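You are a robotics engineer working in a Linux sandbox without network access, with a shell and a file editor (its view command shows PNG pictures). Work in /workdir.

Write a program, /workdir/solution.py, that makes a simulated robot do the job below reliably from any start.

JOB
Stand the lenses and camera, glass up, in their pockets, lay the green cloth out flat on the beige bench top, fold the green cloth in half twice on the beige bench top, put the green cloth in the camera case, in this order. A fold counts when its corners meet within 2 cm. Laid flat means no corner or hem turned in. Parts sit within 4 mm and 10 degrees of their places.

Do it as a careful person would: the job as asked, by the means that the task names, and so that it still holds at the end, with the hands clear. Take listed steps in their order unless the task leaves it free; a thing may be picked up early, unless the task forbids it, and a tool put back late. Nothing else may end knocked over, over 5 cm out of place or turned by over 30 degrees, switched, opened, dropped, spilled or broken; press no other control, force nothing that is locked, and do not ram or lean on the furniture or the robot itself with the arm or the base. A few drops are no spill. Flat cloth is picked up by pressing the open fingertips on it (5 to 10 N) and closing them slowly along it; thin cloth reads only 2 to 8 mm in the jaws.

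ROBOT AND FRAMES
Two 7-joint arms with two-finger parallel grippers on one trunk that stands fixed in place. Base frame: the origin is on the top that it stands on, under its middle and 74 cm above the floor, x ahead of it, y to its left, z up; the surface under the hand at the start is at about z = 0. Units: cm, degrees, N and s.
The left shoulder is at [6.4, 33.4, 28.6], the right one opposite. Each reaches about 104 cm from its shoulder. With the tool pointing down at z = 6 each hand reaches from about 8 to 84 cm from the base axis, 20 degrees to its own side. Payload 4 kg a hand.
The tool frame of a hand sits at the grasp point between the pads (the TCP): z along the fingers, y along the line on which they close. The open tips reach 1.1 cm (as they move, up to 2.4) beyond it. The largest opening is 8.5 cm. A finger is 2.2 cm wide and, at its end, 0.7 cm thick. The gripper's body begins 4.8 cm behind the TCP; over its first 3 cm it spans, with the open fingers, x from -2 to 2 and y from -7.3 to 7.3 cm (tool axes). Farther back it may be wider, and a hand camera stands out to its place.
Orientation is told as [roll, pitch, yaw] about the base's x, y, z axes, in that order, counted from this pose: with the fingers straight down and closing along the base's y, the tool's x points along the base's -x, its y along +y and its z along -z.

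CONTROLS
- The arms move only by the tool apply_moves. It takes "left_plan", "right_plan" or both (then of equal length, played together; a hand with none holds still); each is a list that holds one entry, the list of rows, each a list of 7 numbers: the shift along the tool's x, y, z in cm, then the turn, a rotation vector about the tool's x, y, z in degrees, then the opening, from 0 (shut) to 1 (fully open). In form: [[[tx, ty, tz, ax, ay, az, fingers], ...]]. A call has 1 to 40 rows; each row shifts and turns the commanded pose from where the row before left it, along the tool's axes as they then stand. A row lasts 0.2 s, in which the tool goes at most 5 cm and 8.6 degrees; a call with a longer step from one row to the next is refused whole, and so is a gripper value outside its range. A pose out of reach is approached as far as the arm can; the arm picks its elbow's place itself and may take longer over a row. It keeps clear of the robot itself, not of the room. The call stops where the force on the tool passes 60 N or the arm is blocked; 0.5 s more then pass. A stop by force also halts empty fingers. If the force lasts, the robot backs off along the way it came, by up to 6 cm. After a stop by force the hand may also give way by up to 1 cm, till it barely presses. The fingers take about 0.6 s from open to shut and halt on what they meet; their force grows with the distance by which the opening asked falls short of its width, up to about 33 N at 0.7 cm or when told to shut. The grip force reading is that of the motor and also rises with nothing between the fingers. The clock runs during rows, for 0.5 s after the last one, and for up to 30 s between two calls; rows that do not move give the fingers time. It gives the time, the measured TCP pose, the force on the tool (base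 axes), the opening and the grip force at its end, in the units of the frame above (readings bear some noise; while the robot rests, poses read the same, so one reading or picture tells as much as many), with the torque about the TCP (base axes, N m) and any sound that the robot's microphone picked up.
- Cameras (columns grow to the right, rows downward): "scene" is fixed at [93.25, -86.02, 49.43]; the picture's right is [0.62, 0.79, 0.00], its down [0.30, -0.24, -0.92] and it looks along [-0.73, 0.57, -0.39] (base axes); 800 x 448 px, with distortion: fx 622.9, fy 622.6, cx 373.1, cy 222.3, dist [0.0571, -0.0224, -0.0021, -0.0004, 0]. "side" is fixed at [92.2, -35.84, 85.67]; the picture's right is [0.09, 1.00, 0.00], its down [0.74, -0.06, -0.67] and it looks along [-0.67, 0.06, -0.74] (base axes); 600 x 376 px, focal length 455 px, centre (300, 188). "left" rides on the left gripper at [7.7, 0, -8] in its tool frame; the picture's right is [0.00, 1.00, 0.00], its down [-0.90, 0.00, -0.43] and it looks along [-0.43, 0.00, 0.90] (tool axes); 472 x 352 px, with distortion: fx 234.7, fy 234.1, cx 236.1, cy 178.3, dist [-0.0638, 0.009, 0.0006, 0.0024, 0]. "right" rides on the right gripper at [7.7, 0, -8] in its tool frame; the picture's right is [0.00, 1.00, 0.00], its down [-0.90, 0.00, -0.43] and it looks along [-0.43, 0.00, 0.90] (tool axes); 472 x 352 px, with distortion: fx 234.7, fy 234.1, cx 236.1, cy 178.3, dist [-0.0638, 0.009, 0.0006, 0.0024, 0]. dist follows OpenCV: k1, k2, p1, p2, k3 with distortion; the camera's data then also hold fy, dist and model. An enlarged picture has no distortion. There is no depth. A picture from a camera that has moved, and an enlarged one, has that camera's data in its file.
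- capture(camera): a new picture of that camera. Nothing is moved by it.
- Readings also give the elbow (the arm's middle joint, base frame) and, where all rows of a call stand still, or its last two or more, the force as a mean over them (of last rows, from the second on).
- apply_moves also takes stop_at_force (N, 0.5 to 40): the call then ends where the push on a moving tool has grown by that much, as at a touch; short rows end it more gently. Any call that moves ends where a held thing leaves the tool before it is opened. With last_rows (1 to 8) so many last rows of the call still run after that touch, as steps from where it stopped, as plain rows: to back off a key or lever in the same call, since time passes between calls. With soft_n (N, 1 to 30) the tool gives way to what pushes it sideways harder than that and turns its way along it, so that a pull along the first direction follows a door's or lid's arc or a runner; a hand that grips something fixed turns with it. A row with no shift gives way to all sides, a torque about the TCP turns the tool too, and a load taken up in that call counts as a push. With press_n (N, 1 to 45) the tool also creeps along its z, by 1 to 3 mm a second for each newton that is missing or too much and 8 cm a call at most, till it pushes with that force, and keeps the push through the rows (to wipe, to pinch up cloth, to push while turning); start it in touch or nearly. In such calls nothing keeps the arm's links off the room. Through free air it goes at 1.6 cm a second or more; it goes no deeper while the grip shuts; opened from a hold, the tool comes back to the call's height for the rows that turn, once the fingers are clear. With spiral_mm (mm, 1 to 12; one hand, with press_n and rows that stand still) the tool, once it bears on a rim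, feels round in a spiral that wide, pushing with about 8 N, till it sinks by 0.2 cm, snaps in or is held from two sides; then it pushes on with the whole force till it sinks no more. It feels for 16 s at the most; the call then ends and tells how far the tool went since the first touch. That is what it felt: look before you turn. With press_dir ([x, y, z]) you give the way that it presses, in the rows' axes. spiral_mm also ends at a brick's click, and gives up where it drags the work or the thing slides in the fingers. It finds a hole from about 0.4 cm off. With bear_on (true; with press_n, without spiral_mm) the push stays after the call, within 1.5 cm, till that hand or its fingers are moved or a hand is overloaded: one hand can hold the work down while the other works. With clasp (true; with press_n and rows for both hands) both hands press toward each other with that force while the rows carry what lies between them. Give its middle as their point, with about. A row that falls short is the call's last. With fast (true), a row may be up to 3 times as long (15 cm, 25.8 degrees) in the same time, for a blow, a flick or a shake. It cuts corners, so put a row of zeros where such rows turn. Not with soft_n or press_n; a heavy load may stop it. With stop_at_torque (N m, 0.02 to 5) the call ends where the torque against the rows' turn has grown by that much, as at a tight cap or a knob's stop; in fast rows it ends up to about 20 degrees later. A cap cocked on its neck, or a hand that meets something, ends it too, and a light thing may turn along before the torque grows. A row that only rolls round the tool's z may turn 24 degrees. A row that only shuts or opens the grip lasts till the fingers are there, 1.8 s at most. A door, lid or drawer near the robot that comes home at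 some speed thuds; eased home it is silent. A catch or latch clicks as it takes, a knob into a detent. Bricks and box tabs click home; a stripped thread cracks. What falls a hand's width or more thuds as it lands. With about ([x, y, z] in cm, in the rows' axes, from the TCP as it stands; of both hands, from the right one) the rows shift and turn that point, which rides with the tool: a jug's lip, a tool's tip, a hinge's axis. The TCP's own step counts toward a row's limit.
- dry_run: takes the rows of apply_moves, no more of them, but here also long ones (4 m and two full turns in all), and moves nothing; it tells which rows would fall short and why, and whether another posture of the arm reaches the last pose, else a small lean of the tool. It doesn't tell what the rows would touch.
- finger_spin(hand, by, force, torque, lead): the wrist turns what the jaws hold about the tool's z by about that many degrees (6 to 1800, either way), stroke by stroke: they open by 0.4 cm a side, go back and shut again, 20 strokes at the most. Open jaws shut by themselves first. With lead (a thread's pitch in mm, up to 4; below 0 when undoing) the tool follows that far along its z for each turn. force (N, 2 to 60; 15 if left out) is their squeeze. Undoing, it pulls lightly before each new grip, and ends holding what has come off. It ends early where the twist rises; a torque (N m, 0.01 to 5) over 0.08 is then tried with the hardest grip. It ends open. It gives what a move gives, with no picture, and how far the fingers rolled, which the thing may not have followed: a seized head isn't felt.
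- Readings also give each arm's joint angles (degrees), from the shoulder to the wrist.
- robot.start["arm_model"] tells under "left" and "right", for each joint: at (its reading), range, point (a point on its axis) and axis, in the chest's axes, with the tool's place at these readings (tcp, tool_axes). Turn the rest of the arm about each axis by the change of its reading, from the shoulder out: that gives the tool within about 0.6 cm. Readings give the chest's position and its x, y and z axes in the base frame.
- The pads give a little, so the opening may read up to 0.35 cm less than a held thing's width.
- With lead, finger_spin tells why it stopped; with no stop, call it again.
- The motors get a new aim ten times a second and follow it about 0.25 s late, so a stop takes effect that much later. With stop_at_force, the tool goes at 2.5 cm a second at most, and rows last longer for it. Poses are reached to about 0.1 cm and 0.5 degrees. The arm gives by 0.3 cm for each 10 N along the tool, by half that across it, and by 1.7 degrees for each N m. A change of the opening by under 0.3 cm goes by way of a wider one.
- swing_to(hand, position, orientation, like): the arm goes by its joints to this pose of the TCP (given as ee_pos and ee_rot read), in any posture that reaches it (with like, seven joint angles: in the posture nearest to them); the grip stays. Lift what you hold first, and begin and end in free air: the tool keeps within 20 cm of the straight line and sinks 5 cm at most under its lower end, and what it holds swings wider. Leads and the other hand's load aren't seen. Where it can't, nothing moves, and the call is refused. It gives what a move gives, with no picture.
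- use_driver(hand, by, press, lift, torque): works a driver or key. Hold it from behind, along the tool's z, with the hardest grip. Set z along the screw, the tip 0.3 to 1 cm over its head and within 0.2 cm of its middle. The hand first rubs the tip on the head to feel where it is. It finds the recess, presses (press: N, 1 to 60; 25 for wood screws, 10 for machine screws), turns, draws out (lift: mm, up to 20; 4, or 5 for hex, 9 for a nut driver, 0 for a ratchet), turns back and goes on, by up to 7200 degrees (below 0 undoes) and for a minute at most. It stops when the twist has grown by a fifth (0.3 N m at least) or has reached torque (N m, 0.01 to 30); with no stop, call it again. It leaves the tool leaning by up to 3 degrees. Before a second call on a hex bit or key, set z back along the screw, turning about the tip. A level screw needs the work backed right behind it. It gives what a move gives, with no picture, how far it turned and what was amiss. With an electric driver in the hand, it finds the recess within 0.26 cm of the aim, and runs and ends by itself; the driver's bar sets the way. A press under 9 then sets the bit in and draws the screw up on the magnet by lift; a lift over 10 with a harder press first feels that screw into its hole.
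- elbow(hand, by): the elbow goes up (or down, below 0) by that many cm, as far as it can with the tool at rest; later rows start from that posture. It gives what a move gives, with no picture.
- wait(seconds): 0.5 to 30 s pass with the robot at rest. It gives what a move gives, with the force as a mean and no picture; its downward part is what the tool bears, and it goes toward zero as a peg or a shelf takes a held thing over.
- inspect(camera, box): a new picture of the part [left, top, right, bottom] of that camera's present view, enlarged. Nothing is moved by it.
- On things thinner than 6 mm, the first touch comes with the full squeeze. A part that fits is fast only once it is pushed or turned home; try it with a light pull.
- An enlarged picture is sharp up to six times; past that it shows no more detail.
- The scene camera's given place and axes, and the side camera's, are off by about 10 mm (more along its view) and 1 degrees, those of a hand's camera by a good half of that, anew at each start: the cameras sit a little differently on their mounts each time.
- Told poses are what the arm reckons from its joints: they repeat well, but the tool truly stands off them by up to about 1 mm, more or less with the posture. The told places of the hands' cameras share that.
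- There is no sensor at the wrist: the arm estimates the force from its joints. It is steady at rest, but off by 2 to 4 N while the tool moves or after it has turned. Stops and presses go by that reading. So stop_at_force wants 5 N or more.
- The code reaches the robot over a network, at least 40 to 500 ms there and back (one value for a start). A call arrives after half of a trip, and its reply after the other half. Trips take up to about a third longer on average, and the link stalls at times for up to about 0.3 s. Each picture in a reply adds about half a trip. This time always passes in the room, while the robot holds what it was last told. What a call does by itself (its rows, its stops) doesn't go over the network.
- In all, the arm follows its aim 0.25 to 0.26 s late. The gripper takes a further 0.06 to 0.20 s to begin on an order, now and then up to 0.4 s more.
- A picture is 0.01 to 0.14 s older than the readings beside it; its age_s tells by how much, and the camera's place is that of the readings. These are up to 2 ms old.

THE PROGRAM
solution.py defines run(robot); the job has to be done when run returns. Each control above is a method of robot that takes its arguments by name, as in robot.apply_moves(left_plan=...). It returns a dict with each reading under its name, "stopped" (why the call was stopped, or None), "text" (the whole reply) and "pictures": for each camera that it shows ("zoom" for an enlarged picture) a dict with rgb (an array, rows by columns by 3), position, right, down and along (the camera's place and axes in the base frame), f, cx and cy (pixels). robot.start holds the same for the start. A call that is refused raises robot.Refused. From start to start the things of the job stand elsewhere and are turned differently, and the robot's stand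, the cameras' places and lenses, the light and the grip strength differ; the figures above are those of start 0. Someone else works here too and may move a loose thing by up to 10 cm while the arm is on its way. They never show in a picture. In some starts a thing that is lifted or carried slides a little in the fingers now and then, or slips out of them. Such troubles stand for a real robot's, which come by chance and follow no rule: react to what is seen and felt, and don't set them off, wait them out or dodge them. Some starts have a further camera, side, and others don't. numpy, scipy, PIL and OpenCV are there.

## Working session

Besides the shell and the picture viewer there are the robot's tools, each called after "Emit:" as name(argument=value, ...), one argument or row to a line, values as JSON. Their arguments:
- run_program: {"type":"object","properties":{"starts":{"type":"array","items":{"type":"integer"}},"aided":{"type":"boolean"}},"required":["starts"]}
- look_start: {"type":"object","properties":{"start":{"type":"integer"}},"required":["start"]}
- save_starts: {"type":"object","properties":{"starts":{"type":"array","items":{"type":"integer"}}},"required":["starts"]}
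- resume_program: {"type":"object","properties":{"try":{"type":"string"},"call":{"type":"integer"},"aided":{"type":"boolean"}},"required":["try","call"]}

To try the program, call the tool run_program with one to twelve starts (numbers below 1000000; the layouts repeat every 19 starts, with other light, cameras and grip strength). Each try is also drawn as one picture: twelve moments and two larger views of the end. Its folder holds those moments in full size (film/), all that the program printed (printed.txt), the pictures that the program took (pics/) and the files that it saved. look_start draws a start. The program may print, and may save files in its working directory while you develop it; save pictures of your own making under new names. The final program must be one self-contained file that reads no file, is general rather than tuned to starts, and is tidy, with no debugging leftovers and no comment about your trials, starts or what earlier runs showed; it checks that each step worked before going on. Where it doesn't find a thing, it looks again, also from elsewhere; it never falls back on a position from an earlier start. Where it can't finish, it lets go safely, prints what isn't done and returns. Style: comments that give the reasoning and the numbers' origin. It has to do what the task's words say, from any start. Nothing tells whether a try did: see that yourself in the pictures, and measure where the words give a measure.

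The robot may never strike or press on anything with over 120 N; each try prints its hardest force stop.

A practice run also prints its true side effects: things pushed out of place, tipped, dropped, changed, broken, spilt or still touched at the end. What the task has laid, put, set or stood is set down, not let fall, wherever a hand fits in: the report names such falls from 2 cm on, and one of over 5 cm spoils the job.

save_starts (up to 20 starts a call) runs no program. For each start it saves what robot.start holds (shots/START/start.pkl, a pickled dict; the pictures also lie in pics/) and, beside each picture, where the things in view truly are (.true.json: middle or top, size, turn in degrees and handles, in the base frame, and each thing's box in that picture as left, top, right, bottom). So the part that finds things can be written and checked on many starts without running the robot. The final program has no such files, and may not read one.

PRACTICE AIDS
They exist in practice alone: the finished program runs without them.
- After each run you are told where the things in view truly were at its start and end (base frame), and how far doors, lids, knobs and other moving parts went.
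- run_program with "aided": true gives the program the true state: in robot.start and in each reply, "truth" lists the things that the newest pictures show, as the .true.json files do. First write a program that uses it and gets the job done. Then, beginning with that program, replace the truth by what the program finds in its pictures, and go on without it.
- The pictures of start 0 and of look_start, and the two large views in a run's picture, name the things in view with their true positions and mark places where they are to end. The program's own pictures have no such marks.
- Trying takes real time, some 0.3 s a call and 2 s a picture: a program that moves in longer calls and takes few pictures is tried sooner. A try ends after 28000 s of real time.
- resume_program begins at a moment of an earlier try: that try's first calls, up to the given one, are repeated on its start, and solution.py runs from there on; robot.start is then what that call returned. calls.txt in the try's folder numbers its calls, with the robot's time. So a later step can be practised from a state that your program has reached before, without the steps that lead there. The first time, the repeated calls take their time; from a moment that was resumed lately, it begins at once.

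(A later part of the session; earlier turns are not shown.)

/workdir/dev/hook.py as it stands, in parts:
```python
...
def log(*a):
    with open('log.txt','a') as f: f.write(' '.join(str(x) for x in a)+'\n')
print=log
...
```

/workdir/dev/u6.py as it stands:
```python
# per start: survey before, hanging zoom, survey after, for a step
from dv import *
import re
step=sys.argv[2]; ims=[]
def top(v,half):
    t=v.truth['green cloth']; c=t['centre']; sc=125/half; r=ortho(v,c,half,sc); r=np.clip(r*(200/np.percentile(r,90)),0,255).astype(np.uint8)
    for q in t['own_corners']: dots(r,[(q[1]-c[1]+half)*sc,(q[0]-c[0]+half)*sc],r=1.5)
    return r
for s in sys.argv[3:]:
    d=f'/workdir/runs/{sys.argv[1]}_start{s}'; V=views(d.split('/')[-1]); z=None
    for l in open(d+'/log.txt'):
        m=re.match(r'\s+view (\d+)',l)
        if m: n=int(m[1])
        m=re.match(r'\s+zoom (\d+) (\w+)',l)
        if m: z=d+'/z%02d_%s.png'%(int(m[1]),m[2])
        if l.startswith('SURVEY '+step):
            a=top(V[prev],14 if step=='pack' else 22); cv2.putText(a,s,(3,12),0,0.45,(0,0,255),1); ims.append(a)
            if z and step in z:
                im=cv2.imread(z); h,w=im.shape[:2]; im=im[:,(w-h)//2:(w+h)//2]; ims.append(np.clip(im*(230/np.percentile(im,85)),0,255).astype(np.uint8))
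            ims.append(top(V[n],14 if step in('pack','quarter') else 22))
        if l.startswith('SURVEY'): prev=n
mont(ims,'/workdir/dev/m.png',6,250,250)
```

View /workdir/dev/m.png

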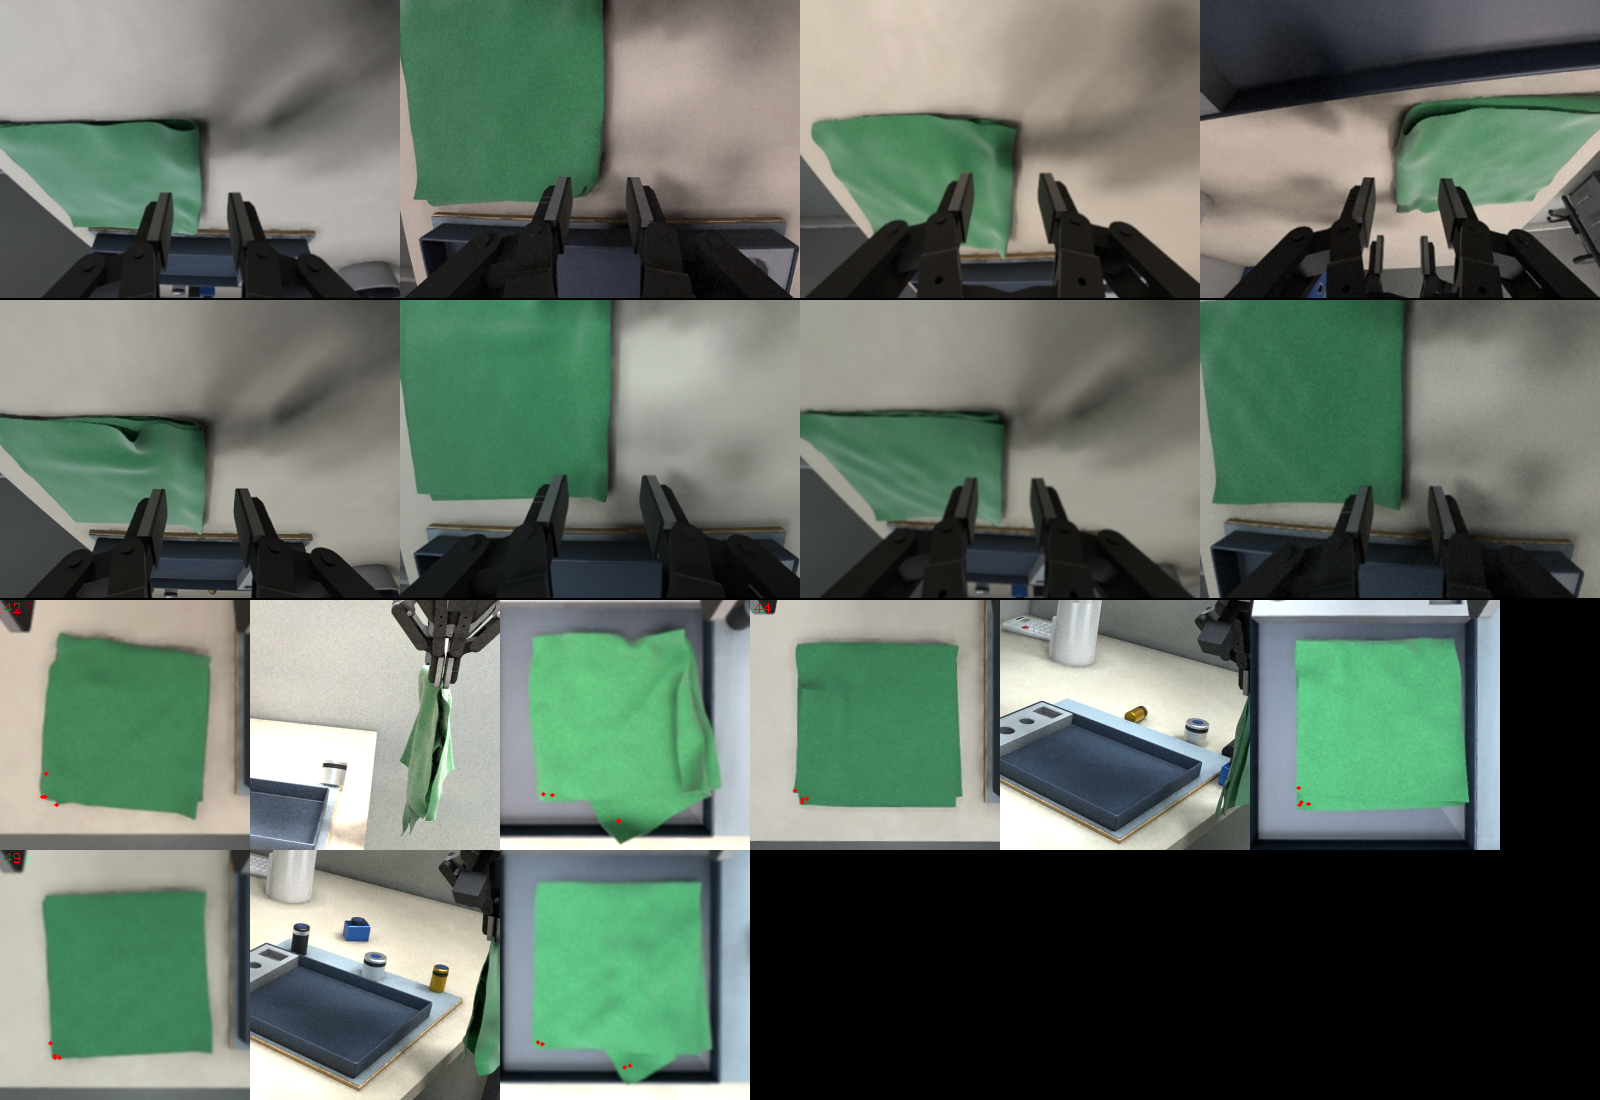

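```bash
cd /workdir/runs && for s in 38 41 46 45 48; do echo == $s; awk '/SURVEY halve/{f=1} /zoom 2/{f=0} f' 016_start$s/log.txt | sed -e 's/ el\[[^]]*\]//g' -e 's/^take.*} //' | cut -c1-150 | grep -v -e view -e shift_in -e CLOTH | tail -n +5; done
```

```text
== 38
   #106 239s/1191 apply l [ 31.14 -35.02   3.03] F[1. 2. 2.] w5.28 g0 
   #107 241s/1201 apply l [ 31.16 -35.13   2.35] F[-1.  4. 10.] w5.31 g1 
   #108 249s/1291 apply l [ 31.21 -35.24   2.71] F[ 2.  4. 10.] w0.49 g6 
   #109 250s/1302 apply l [ 31.09 -34.99   2.86] F[2. 3. 3.] w0.43 g5 
regrip 0.43 4.6
   #110 251s/1317 apply l [ 31.1  -34.99   2.87] F[2. 3. 3.] w0.26 g34 
   #111 252s/1327 apply l [ 31.07 -34.98   3.5 ] F[2. 4. 2.] w0.26 g34 
pinch left 0.26 34.0 [ 31.46 -35.5    1.19]
RIDGE left [20.62 20.75 21.18 21.31]
   #113 254s/1343 apply r [ 39.5  -45.84   3.04] F[-0.  1.  1.] w5.21 g0 
   #114 255s/1363 apply r [ 39.5  -45.82   2.46] F[-1.  1.  9.] w5.25 g1 
   #115 259s/1429 apply r [ 39.61 -45.92   2.82] F[-1.  2.  8.] w0.99 g31 
   #116 260s/1440 apply r [ 39.61 -45.9    3.27] F[-1.  1.  0.] w0.99 g30 
   #117 261s/1448 apply r [ 39.49 -45.97   4.  ] F[-1.  2. -0.] w0.99 g30 
pinch right 0.99 29.9 [ 38.98 -45.31   1.74]
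RIDGE right [15.03 15.27 15.82 16.08]
   #119 265s/1524 apply l [ 62.05 -24.94  20.18] F[0. 2. 1.] w0.26 g34 r [ 62.39 -38.66  20.25] F[-0.  0.  1.] w0.23 g4 
== 41
   #118 282s/1249 apply l [ 30.88 -28.05   6.98] F[-1. -1. -0.] w6.55 g0 
   #120 283s/1257 apply l [ 30.79 -28.08   2.73] F[-1. -0.  1.] w6.55 g0 
   #121 286s/1275 apply l [ 30.93 -28.37   1.91] F[-2.  2. 14.] w6.75 g5 
   #122 290s/1319 apply l [ 30.84 -28.44   2.64] F[ 0. -0. 16.] w0.31 g20 
   #123 291s/1335 apply l [ 30.62 -27.9    2.69] F[-1. -1.  0.] w0.27 g21 
   #124 292s/1344 apply l [ 30.71 -27.84   3.39] F[-2. -1. -2.] w0.27 g21 
pinch left 0.27 20.9 [ 31.22 -28.48   1.13]
RIDGE left [20.28 20.68 20.89 20.93]
   #126 294s/1362 apply r [ 39.11 -38.45   2.71] F[1. 1. 0.] w6.51 g0 
   #127 296s/1380 apply r [ 39.1  -38.42   2.1 ] F[-1.  2. 14.] w6.71 g3 
   #128 301s/1430 apply r [ 39.35 -38.7    2.8 ] F[-1.  1. 12.] w1.13 g20 
   #129 302s/1441 apply r [ 39.21 -38.7    3.47] F[-0. -1. -1.] w1.13 g19 
   #130 303s/1450 apply r [ 39.24 -38.65   4.29] F[-1. -1. -0.] w1.13 g18 
pinch right 1.13 18.4 [ 38.72 -38.     2.03]
RIDGE right [13.94 14.   14.58 14.65]
   #132 308s/1519 apply l [ 62.12 -17.66  19.54] F[-1.  0. -0.] w0.27 g20 r [ 62.29 -31.13  19.48] F[ 0.  1. -1.] w1.13 g19 
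== 46
   #134 314s/1391 apply l [ 31.36 -27.76   2.98] F[-0.  2.  2.] w5.21 g0 
   #135 316s/1405 apply l [ 31.48 -27.92   2.36] F[-2.  4. 11.] w5.24 g1 
   #136 320s/1432 apply l [ 31.38 -28.08   2.69] F[-1.  2. 10.] w0.25 g26 
   #137 321s/1444 apply l [ 31.42 -27.75   2.93] F[-1.  2.  0.] w0.25 g27 
   #138 322s/1453 apply l [ 31.43 -27.74   3.64] F[-1.  2. -1.] w0.25 g27 
pinch left 0.25 26.6 [ 31.74 -28.13   1.29]
RIDGE left [21.33 21.78 21.86 22.19]
   #140 324s/1473 apply r [ 39.86 -38.19   2.96] F[-3.  0.  0.] w5.21 g0 
   #141 326s/1492 apply r [ 39.93 -38.17   2.48] F[-4.  1.  9.] w5.24 g1 
   #142 329s/1527 apply r [ 40.03 -38.25   2.82] F[-4. -1.  7.] w0.93 g27 
   #143 330s/1539 apply r [ 40.   -38.23   3.25] F[-4. -1.  0.] w0.93 g27 
   #144 331s/1551 apply r [ 39.96 -38.27   3.91] F[-4. -0.  0.] w0.93 g27 
pinch right 0.93 26.6 [ 39.34 -37.5    1.72]
RIDGE right [14.89 15.57 16.11 16.17]
   #146 336s/1619 apply l [ 61.95 -17.6   20.19] F[-2.  2.  2.] w0.25 g27 r [ 62.18 -31.29  20.29] F[-4.  3. -1.] w0.93 g26 
== 45
   #128 298s/1414 apply l [ 30.87 -27.83   6.93] F[ 1. -2.  0.] w6.57 g0 
   #130 300s/1419 apply l [ 30.94 -27.82   2.71] F[ 2. -2. -1.] w6.57 g0 
   #131 302s/1439 apply l [ 31.11 -28.19   2.1 ] F[ 1. -3. 12.] w6.60 g3 
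   #132 306s/1480 apply l [ 30.96 -28.16   2.76] F[ 1. -2. 13.] w0.37 g25 
   #133 307s/1496 apply l [ 30.81 -27.62   2.85] F[-0. -2.  1.] w0.31 g24 
   #134 309s/1512 apply l [ 30.88 -27.6    3.45] F[-0. -1. -2.] w0.28 g38 
pinch left 0.28 38.2 [ 31.39 -28.25   1.19]
RIDGE left [20.13 20.31 20.61 20.66]
   #136 311s/1533 apply r [ 39.11 -38.39   2.68] F[-0.  0.  1.] w6.51 g0 
   #137 313s/1559 apply r [ 39.14 -38.3    2.14] F[-1. -0. 14.] w6.63 g4 
   #138 321s/1655 apply r [ 39.38 -38.48   2.79] F[-0.  0. 15.] w0.31 g18 
   #139 322s/1668 apply r [ 39.18 -38.57   3.47] F[-1.  0. -1.] w0.28 g17 
   #140 323s/1677 apply r [ 39.18 -38.53   4.09] F[-1.  0. -2.] w0.28 g17 
pinch right 0.28 17.0 [ 38.68 -37.87   1.83]
RIDGE right [13.01 13.33 14.29 15.46]
   #142 327s/1732 apply l [ 62.05 -17.69  19.38] F[ 0. -2.  0.] w0.28 g39 r [ 62.3  -31.07  19.57] F[-2. -1. -2.] w0.28 g18 
== 48
   #131 336s/1533 apply l [ 31.56 -35.45   2.63] F[-0.  0.  2.] w6.56 g0 
   #132 339s/1561 apply l [ 31.67 -35.64   2.01] F[3. 2. 9.] w6.60 g3 
   #133 347s/1640 apply l [ 31.67 -35.61   2.67] F[ 1.  2. 10.] w0.56 g3 
   #134 349s/1654 apply l [ 31.58 -35.38   2.68] F[ 2. -0.  2.] w0.56 g3 
regrip 0.56 2.7
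   #135 350s/1668 apply l [ 31.55 -35.33   2.7 ] F[1. 0. 3.] w0.28 g21 
   #136 352s/1679 apply l [ 31.55 -35.33   3.23] F[ 2.  1. -0.] w0.28 g22 
pinch left 0.28 21.9 [ 31.86 -35.74   0.88]
RIDGE left [19.66 20.33 20.84 20.95]
   #138 354s/1699 apply r [ 39.96 -45.7    2.74] F[-0. -2. -1.] w6.52 g0 
   #139 356s/1720 apply r [ 40.03 -45.71   2.21] F[-1. -0.  7.] w6.60 g2 
   #140 362s/1783 apply r [ 40.19 -45.93   2.81] F[ 1. -0.  6.] w0.28 g22 
   #141 363s/1795 apply r [ 40.14 -45.9    3.16] F[ 0. -1. -1.] w0.28 g22 
   #142 364s/1805 apply r [ 40.18 -45.97   3.84] F[-1. -0. -2.] w0.28 g22 
pinch right 0.28 21.6 [ 39.58 -45.2    1.64]
RIDGE right [12.99 13.15 14.22 15.54]
   #144 369s/1862 apply l [ 61.92 -25.05  19.51] F[-0.  1. -0.] w0.28 g22 r [ 62.38 -38.69  19.48] F[ 0. -2. -0.] w0.28 g22 
```

```bash
cd /workdir/dev && cat > u8.py <<'E'
# corner offsets after each fold, in the cloth's own axes (along fold, across fold)
import sys,glob,re,numpy as np
np.set_printoptions(precision=1,suppress=True,linewidth=200,sign=' ',floatmode='fixed')
for d in sorted(glob.glob(f'/workdir/runs/{sys.argv[1]}_start*'),key=lambda d:int(d.split('start')[1])):
    s=d.split('start')[1]; order=None
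    for l in open(d+'/log.txt'):
        if l.startswith('CLOTH'): k=np.array(eval(l[6:l.index(']]')+2]))
        if l.startswith('SURVEY'):
            w=l.split(); c=np.array(eval(l[l.rindex('[['):]))
            if w[3]=='1': order=[np.linalg.norm(k[:,:2]-q,axis=1).argmin() for q in c]; print(s,'flat off',(k[order,:2]-c).ravel(),'z',k[order,2],'sides',np.linalg.norm(c-np.roll(c,-1,0),axis=1))
            if w[1] in('halve','quarter','pack','shift') and order is not None:
                u=c[1]-c[0]; u/=np.linalg.norm(u); M=np.array([u,[-u[1],u[0]]]).T; q=k[order,:2]@M
                if w[1]=='halve': print(s,'   halve top-bottom L',q[3]-q[0],'R',q[2]-q[1],'->',w[3],w[5])
                else: print(s,'   ',w[1],'along',(q-q.mean(0))[:,0],'across',(q-q.mean(0))[:,1],'z',k[order,2],'->',w[3],w[5])
E
python3 u8.py 016
```

```text
38 flat off [ 0.7 -0.6  0.5  0.8  0.2 -0.1  0.1  0.0] z [ 0.1  0.6  0.1  0.1] sides [ 35.2  35.8  35.2  35.7]
38    halve top-bottom L [ 0.6  0.4] R [ 0.7  0.5] -> 2 0.9
38     quarter along [-4.6 -1.2  2.8  3.0] across [ 4.5  0.4 -2.1 -2.7] z [-0.5  0.1  0.1  0.2] -> 0 10.5
40 flat off [-0.2 -0.3  0.5  0.7  0.1  0.0  0.1  0.0] z [ 0.4  1.1  0.1  0.1] sides [ 35.4  35.8  35.4  34.7]
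40    halve top-bottom L [-0.1 -0.0] R [ 0.1  0.9] -> 2 0.9
40     quarter along [ 0.7 -1.2  0.1  0.5] across [-0.1  0.5 -0.2 -0.1] z [ 0.2  0.6  0.1  0.5] -> 3 2.0
41 flat off [ 0.7 -0.7  1.2  0.7  0.3  0.1  0.1  0.0] z [ 0.6  0.6  0.1  0.1] sides [ 35.4  36.1  35.4  35.4]
41    halve top-bottom L [ 0.6  0.3] R [ 0.6  0.5] -> 2 0.8
41     quarter along [-4.6 -5.5  4.5  5.7] across [ 2.7  2.1 -1.8 -3.0] z [ 1.1  0.0  0.1  0.1] -> 0 12.3
42 flat off [ 0.3 -0.2  0.5 -0.3  0.1  0.6 -0.1 -0.2] z [ 0.3  0.7  0.6  0.1] sides [ 34.2  35.5  35.5  35.5]
42    halve top-bottom L [-0.7 -0.2] R [-1.7  0.4] -> 2 1.8
42     quarter along [ 0.2 -1.2  0.5  0.5] across [ 0.5  1.2 -2.1  0.5] z [ 0.1  0.1  0.1  0.1] -> 3 3.7
42     pack along [-3.9 -4.0  3.5  4.5] across [ 1.4  1.4 -1.4 -1.5] z [ 4.9  4.8  1.4  1.4] -> 0 9.6
44 flat off [ 1.0 -0.5  0.2  0.4  0.1 -0.2  0.1 -0.2] z [ 0.1  0.1  0.1  0.1] sides [ 35.1  35.6  35.2  35.6]
44    halve top-bottom L [ 0.5  0.4] R [ 0.6  0.3] -> 2 0.7
44     quarter along [-0.1 -0.6 -0.1  0.7] across [ 0.5  0.1  0.2 -0.8] z [ 0.7  0.2  0.1  0.4] -> 3 1.6
44     pack along [-0.7  0.1  0.3  0.4] across [ 0.5  0.3  0.6 -1.3] z [ 2.1  1.5  1.4  1.7] -> 0 2.1
45 flat off [ 1.3 -0.9  1.2  0.2  0.1  0.5  0.0 -0.3] z [ 0.9  1.2  0.2  0.8] sides [ 35.6  35.5  35.7  35.8]
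45    halve top-bottom L [-0.4  0.0] R [-1.3  0.3] -> 2 1.4
45     quarter along [ 0.8 -1.2 -0.6  1.0] across [-1.0  1.7 -0.3 -0.5] z [ 0.1  0.3  0.1  1.4] -> 0 3.4
46 flat off [ 0.7  0.1  0.6  0.0  0.1  0.5  0.0  0.3] z [ 1.2  0.5  0.2  0.1] sides [ 34.8  35.3  35.6  35.6]
46    halve top-bottom L [-0.8 -0.2] R [-1.2  0.6] -> 2 1.3
46     quarter along [-7.2 -1.7  4.5  4.4] across [ 2.5  2.9 -3.5 -2.0] z [-0.3  0.2  0.1  0.1] -> 0 13.1
48 flat off [ 0.8  0.0  0.8  0.2 -0.2  0.7 -0.3 -0.5] z [ 1.2  1.0  1.2  1.0] sides [ 34.6  35.6  35.7  36.0]
48    halve top-bottom L [-0.3 -0.1] R [-1.3  0.3] -> 2 1.8
48     quarter along [ 1.3 -1.7 -0.6  1.0] across [-1.0  1.6  0.0 -0.5] z [ 0.1  0.3  0.1  1.3] -> 0 4.0
49 flat off [ 1.3 -0.8  1.3  0.2  0.4  0.2 -0.4  0.0] z [ 1.7  1.5  0.2  0.4] sides [ 35.4  35.5  35.5  35.9]
49    halve top-bottom L [-0.8 -0.2] R [-1.0  0.3] -> 2 1.1
49     quarter along [-0.5  0.0  0.5  0.0] across [ 0.5  0.4 -1.2  0.2] z [ 0.2  0.1  0.1  0.7] -> 3 1.9
49     pack along [-4.6 -5.2  4.6  5.1] across [ 1.4  1.2 -1.2 -1.4] z [ 3.9  3.5  1.4  1.7] -> 0 10.8
```

```bash
cd /workdir/dev && python3 - <<'E'
import re
s=open('u8.py').read()
s=s.replace("'sides',np.linalg.norm(c-np.roll(c,-1,0),axis=1))","'sides',np.linalg.norm(c-np.roll(c,-1,0),axis=1),'shear L,R',np.array([(c[3]-c[0])@U(c),(c[2]-c[1])@U(c)]))")
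s=s.replace("for d in sorted","U=lambda c:(c[1]+c[2]-c[0]-c[3])/np.linalg.norm(c[1]+c[2]-c[0]-c[3])\nfor d in sorted",1)
open('u8.py','w').write(s)
E
python3 u8.py 016 | grep -v -e quarter -e pack; python3 u8.py 012 | grep -v -e quarter -e pack;  python3 u6.py 016 halve 38 40 41 42 44 45 46 48 49
```

```text
38 flat off [ 0.7 -0.6  0.5  0.8  0.2 -0.1  0.1  0.0] z [ 0.1  0.6  0.1  0.1] sides [ 35.2  35.8  35.2  35.7] shear L,R [ 0.5  0.5]
38    halve top-bottom L [ 0.6  0.4] R [ 0.7  0.5] -> 2 0.9
40 flat off [-0.2 -0.3  0.5  0.7  0.1  0.0  0.1  0.0] z [ 0.4  1.1  0.1  0.1] sides [ 35.4  35.8  35.4  34.7] shear L,R [ 0.0  0.0]
40    halve top-bottom L [-0.1 -0.0] R [ 0.1  0.9] -> 2 0.9
41 flat off [ 0.7 -0.7  1.2  0.7  0.3  0.1  0.1  0.0] z [ 0.6  0.6  0.1  0.1] sides [ 35.4  36.1  35.4  35.4] shear L,R [ 0.2  0.3]
41    halve top-bottom L [ 0.6  0.3] R [ 0.6  0.5] -> 2 0.8
42 flat off [ 0.3 -0.2  0.5 -0.3  0.1  0.6 -0.1 -0.2] z [ 0.3  0.7  0.6  0.1] sides [ 34.2  35.5  35.5  35.5] shear L,R [-1.4 -0.1]
42    halve top-bottom L [-0.7 -0.2] R [-1.7  0.4] -> 2 1.8
44 flat off [ 1.0 -0.5  0.2  0.4  0.1 -0.2  0.1 -0.2] z [ 0.1  0.1  0.1  0.1] sides [ 35.1  35.6  35.2  35.6] shear L,R [ 0.7  0.8]
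44    halve top-bottom L [ 0.5  0.4] R [ 0.6  0.3] -> 2 0.7
45 flat off [ 1.3 -0.9  1.2  0.2  0.1  0.5  0.0 -0.3] z [ 0.9  1.2  0.2  0.8] sides [ 35.6  35.5  35.7  35.8] shear L,R [-0.6 -0.5]
45    halve top-bottom L [-0.4  0.0] R [-1.3  0.3] -> 2 1.4
46 flat off [ 0.7  0.1  0.6  0.0  0.1  0.5  0.0  0.3] z [ 1.2  0.5  0.2  0.1] sides [ 34.8  35.3  35.6  35.6] shear L,R [-1.0 -0.2]
46    halve top-bottom L [-0.8 -0.2] R [-1.2  0.6] -> 2 1.3
48 flat off [ 0.8  0.0  0.8  0.2 -0.2  0.7 -0.3 -0.5] z [ 1.2  1.0  1.2  1.0] sides [ 34.6  35.6  35.7  36.0] shear L,R [-1.1  0.0]
48    halve top-bottom L [-0.3 -0.1] R [-1.3  0.3] -> 2 1.8
49 flat off [ 1.3 -0.8  1.3  0.2  0.4  0.2 -0.4  0.0] z [ 1.7  1.5  0.2  0.4] sides [ 35.4  35.5  35.5  35.9] shear L,R [-0.7 -0.6]
49    halve top-bottom L [-0.8 -0.2] R [-1.0  0.3] -> 2 1.1
19 flat off [ 0.7 -0.8  0.1  0.4  0.1  0.0  0.0 -0.2] z [ 0.1  0.1  0.1  0.1] sides [ 35.7  35.3  35.2  35.6] shear L,R [ 0.3 -0.1]
19    halve top-bottom L [-0.3  0.1] R [-0.5  0.4] -> 2 633
21 flat off [-0.7 -0.7  0.5  1.0  0.4  0.2  0.1  0.0] z [ 0.1  0.1  0.1  0.1] sides [ 34.4  35.5  35.3  34.7] shear L,R [-0.9  0.1]
21    halve top-bottom L [-0.5  0.1] R [-0.2  3.1] -> 2 633
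22 flat off [ 0.4 -0.1 -0.1  0.5 -0.3  0.2 -0.4 -0.3] z [ 0.5  0.1  0.6  0.1] sides [ 35.3  35.6  35.5  35.9] shear L,R [ 0.2  0.5]
22    halve top-bottom L [ 0.2  0.0] R [-0.1  0.3] -> 2 632
23 flat off [ 0.7 -0.4 -0.2 -0.3  0.4  0.4  0.0 -0.5] z [ 1.9  0.1  0.5  0.1] sides [ 34.4  34.7  34.8  35.1] shear L,R [-0.4  0.1]
23    halve top-bottom L [ 0.4  0.1] R [-0.4  0.1] -> 2 629
25 flat off [ 1.8 -1.2  0.0  0.1 -0.1  0.5 -0.3 -0.5] z [ 0.3  0.1  0.1  0.1] sides [ 35.3  35.4  35.7  34.4] shear L,R [-0.2  0.1]
25    halve top-bottom L [ 0.1 -1.1] R [-0.2  0.2] -> 2 634
28 flat off [ 0.5 -0.5  0.8  1.3 -0.4  0.4 -0.1  0.0] z [ 0.5  0.8  0.1  0.1] sides [ 35.5  35.5  35.8  35.6] shear L,R [ 0.9  1.2]
28    halve top-bottom L [ 0.4  0.2] R [ 0.8  0.1] -> 2 639
29 flat off [ 0.6 -0.6  1.0  1.1 -0.4  0.4 -0.7 -1.0] z [ 0.1  0.8  0.6  0.9] sides [ 35.4  35.5  35.5  35.7] shear L,R [ 0.8  0.9]
29    halve top-bottom L [ 1.4 -0.4] R [ 0.6  0.0] -> 2 630
30 flat off [ 0.2 -1.1  0.9  0.4  0.0  0.5 -0.2 -0.6] z [ 0.1  0.8  0.1  0.1] sides [ 35.8  35.6  35.6  35.5] shear L,R [-0.4 -0.6]
30    halve top-bottom L [-0.2 -0.4] R [-0.8  0.3] -> 2 637
```

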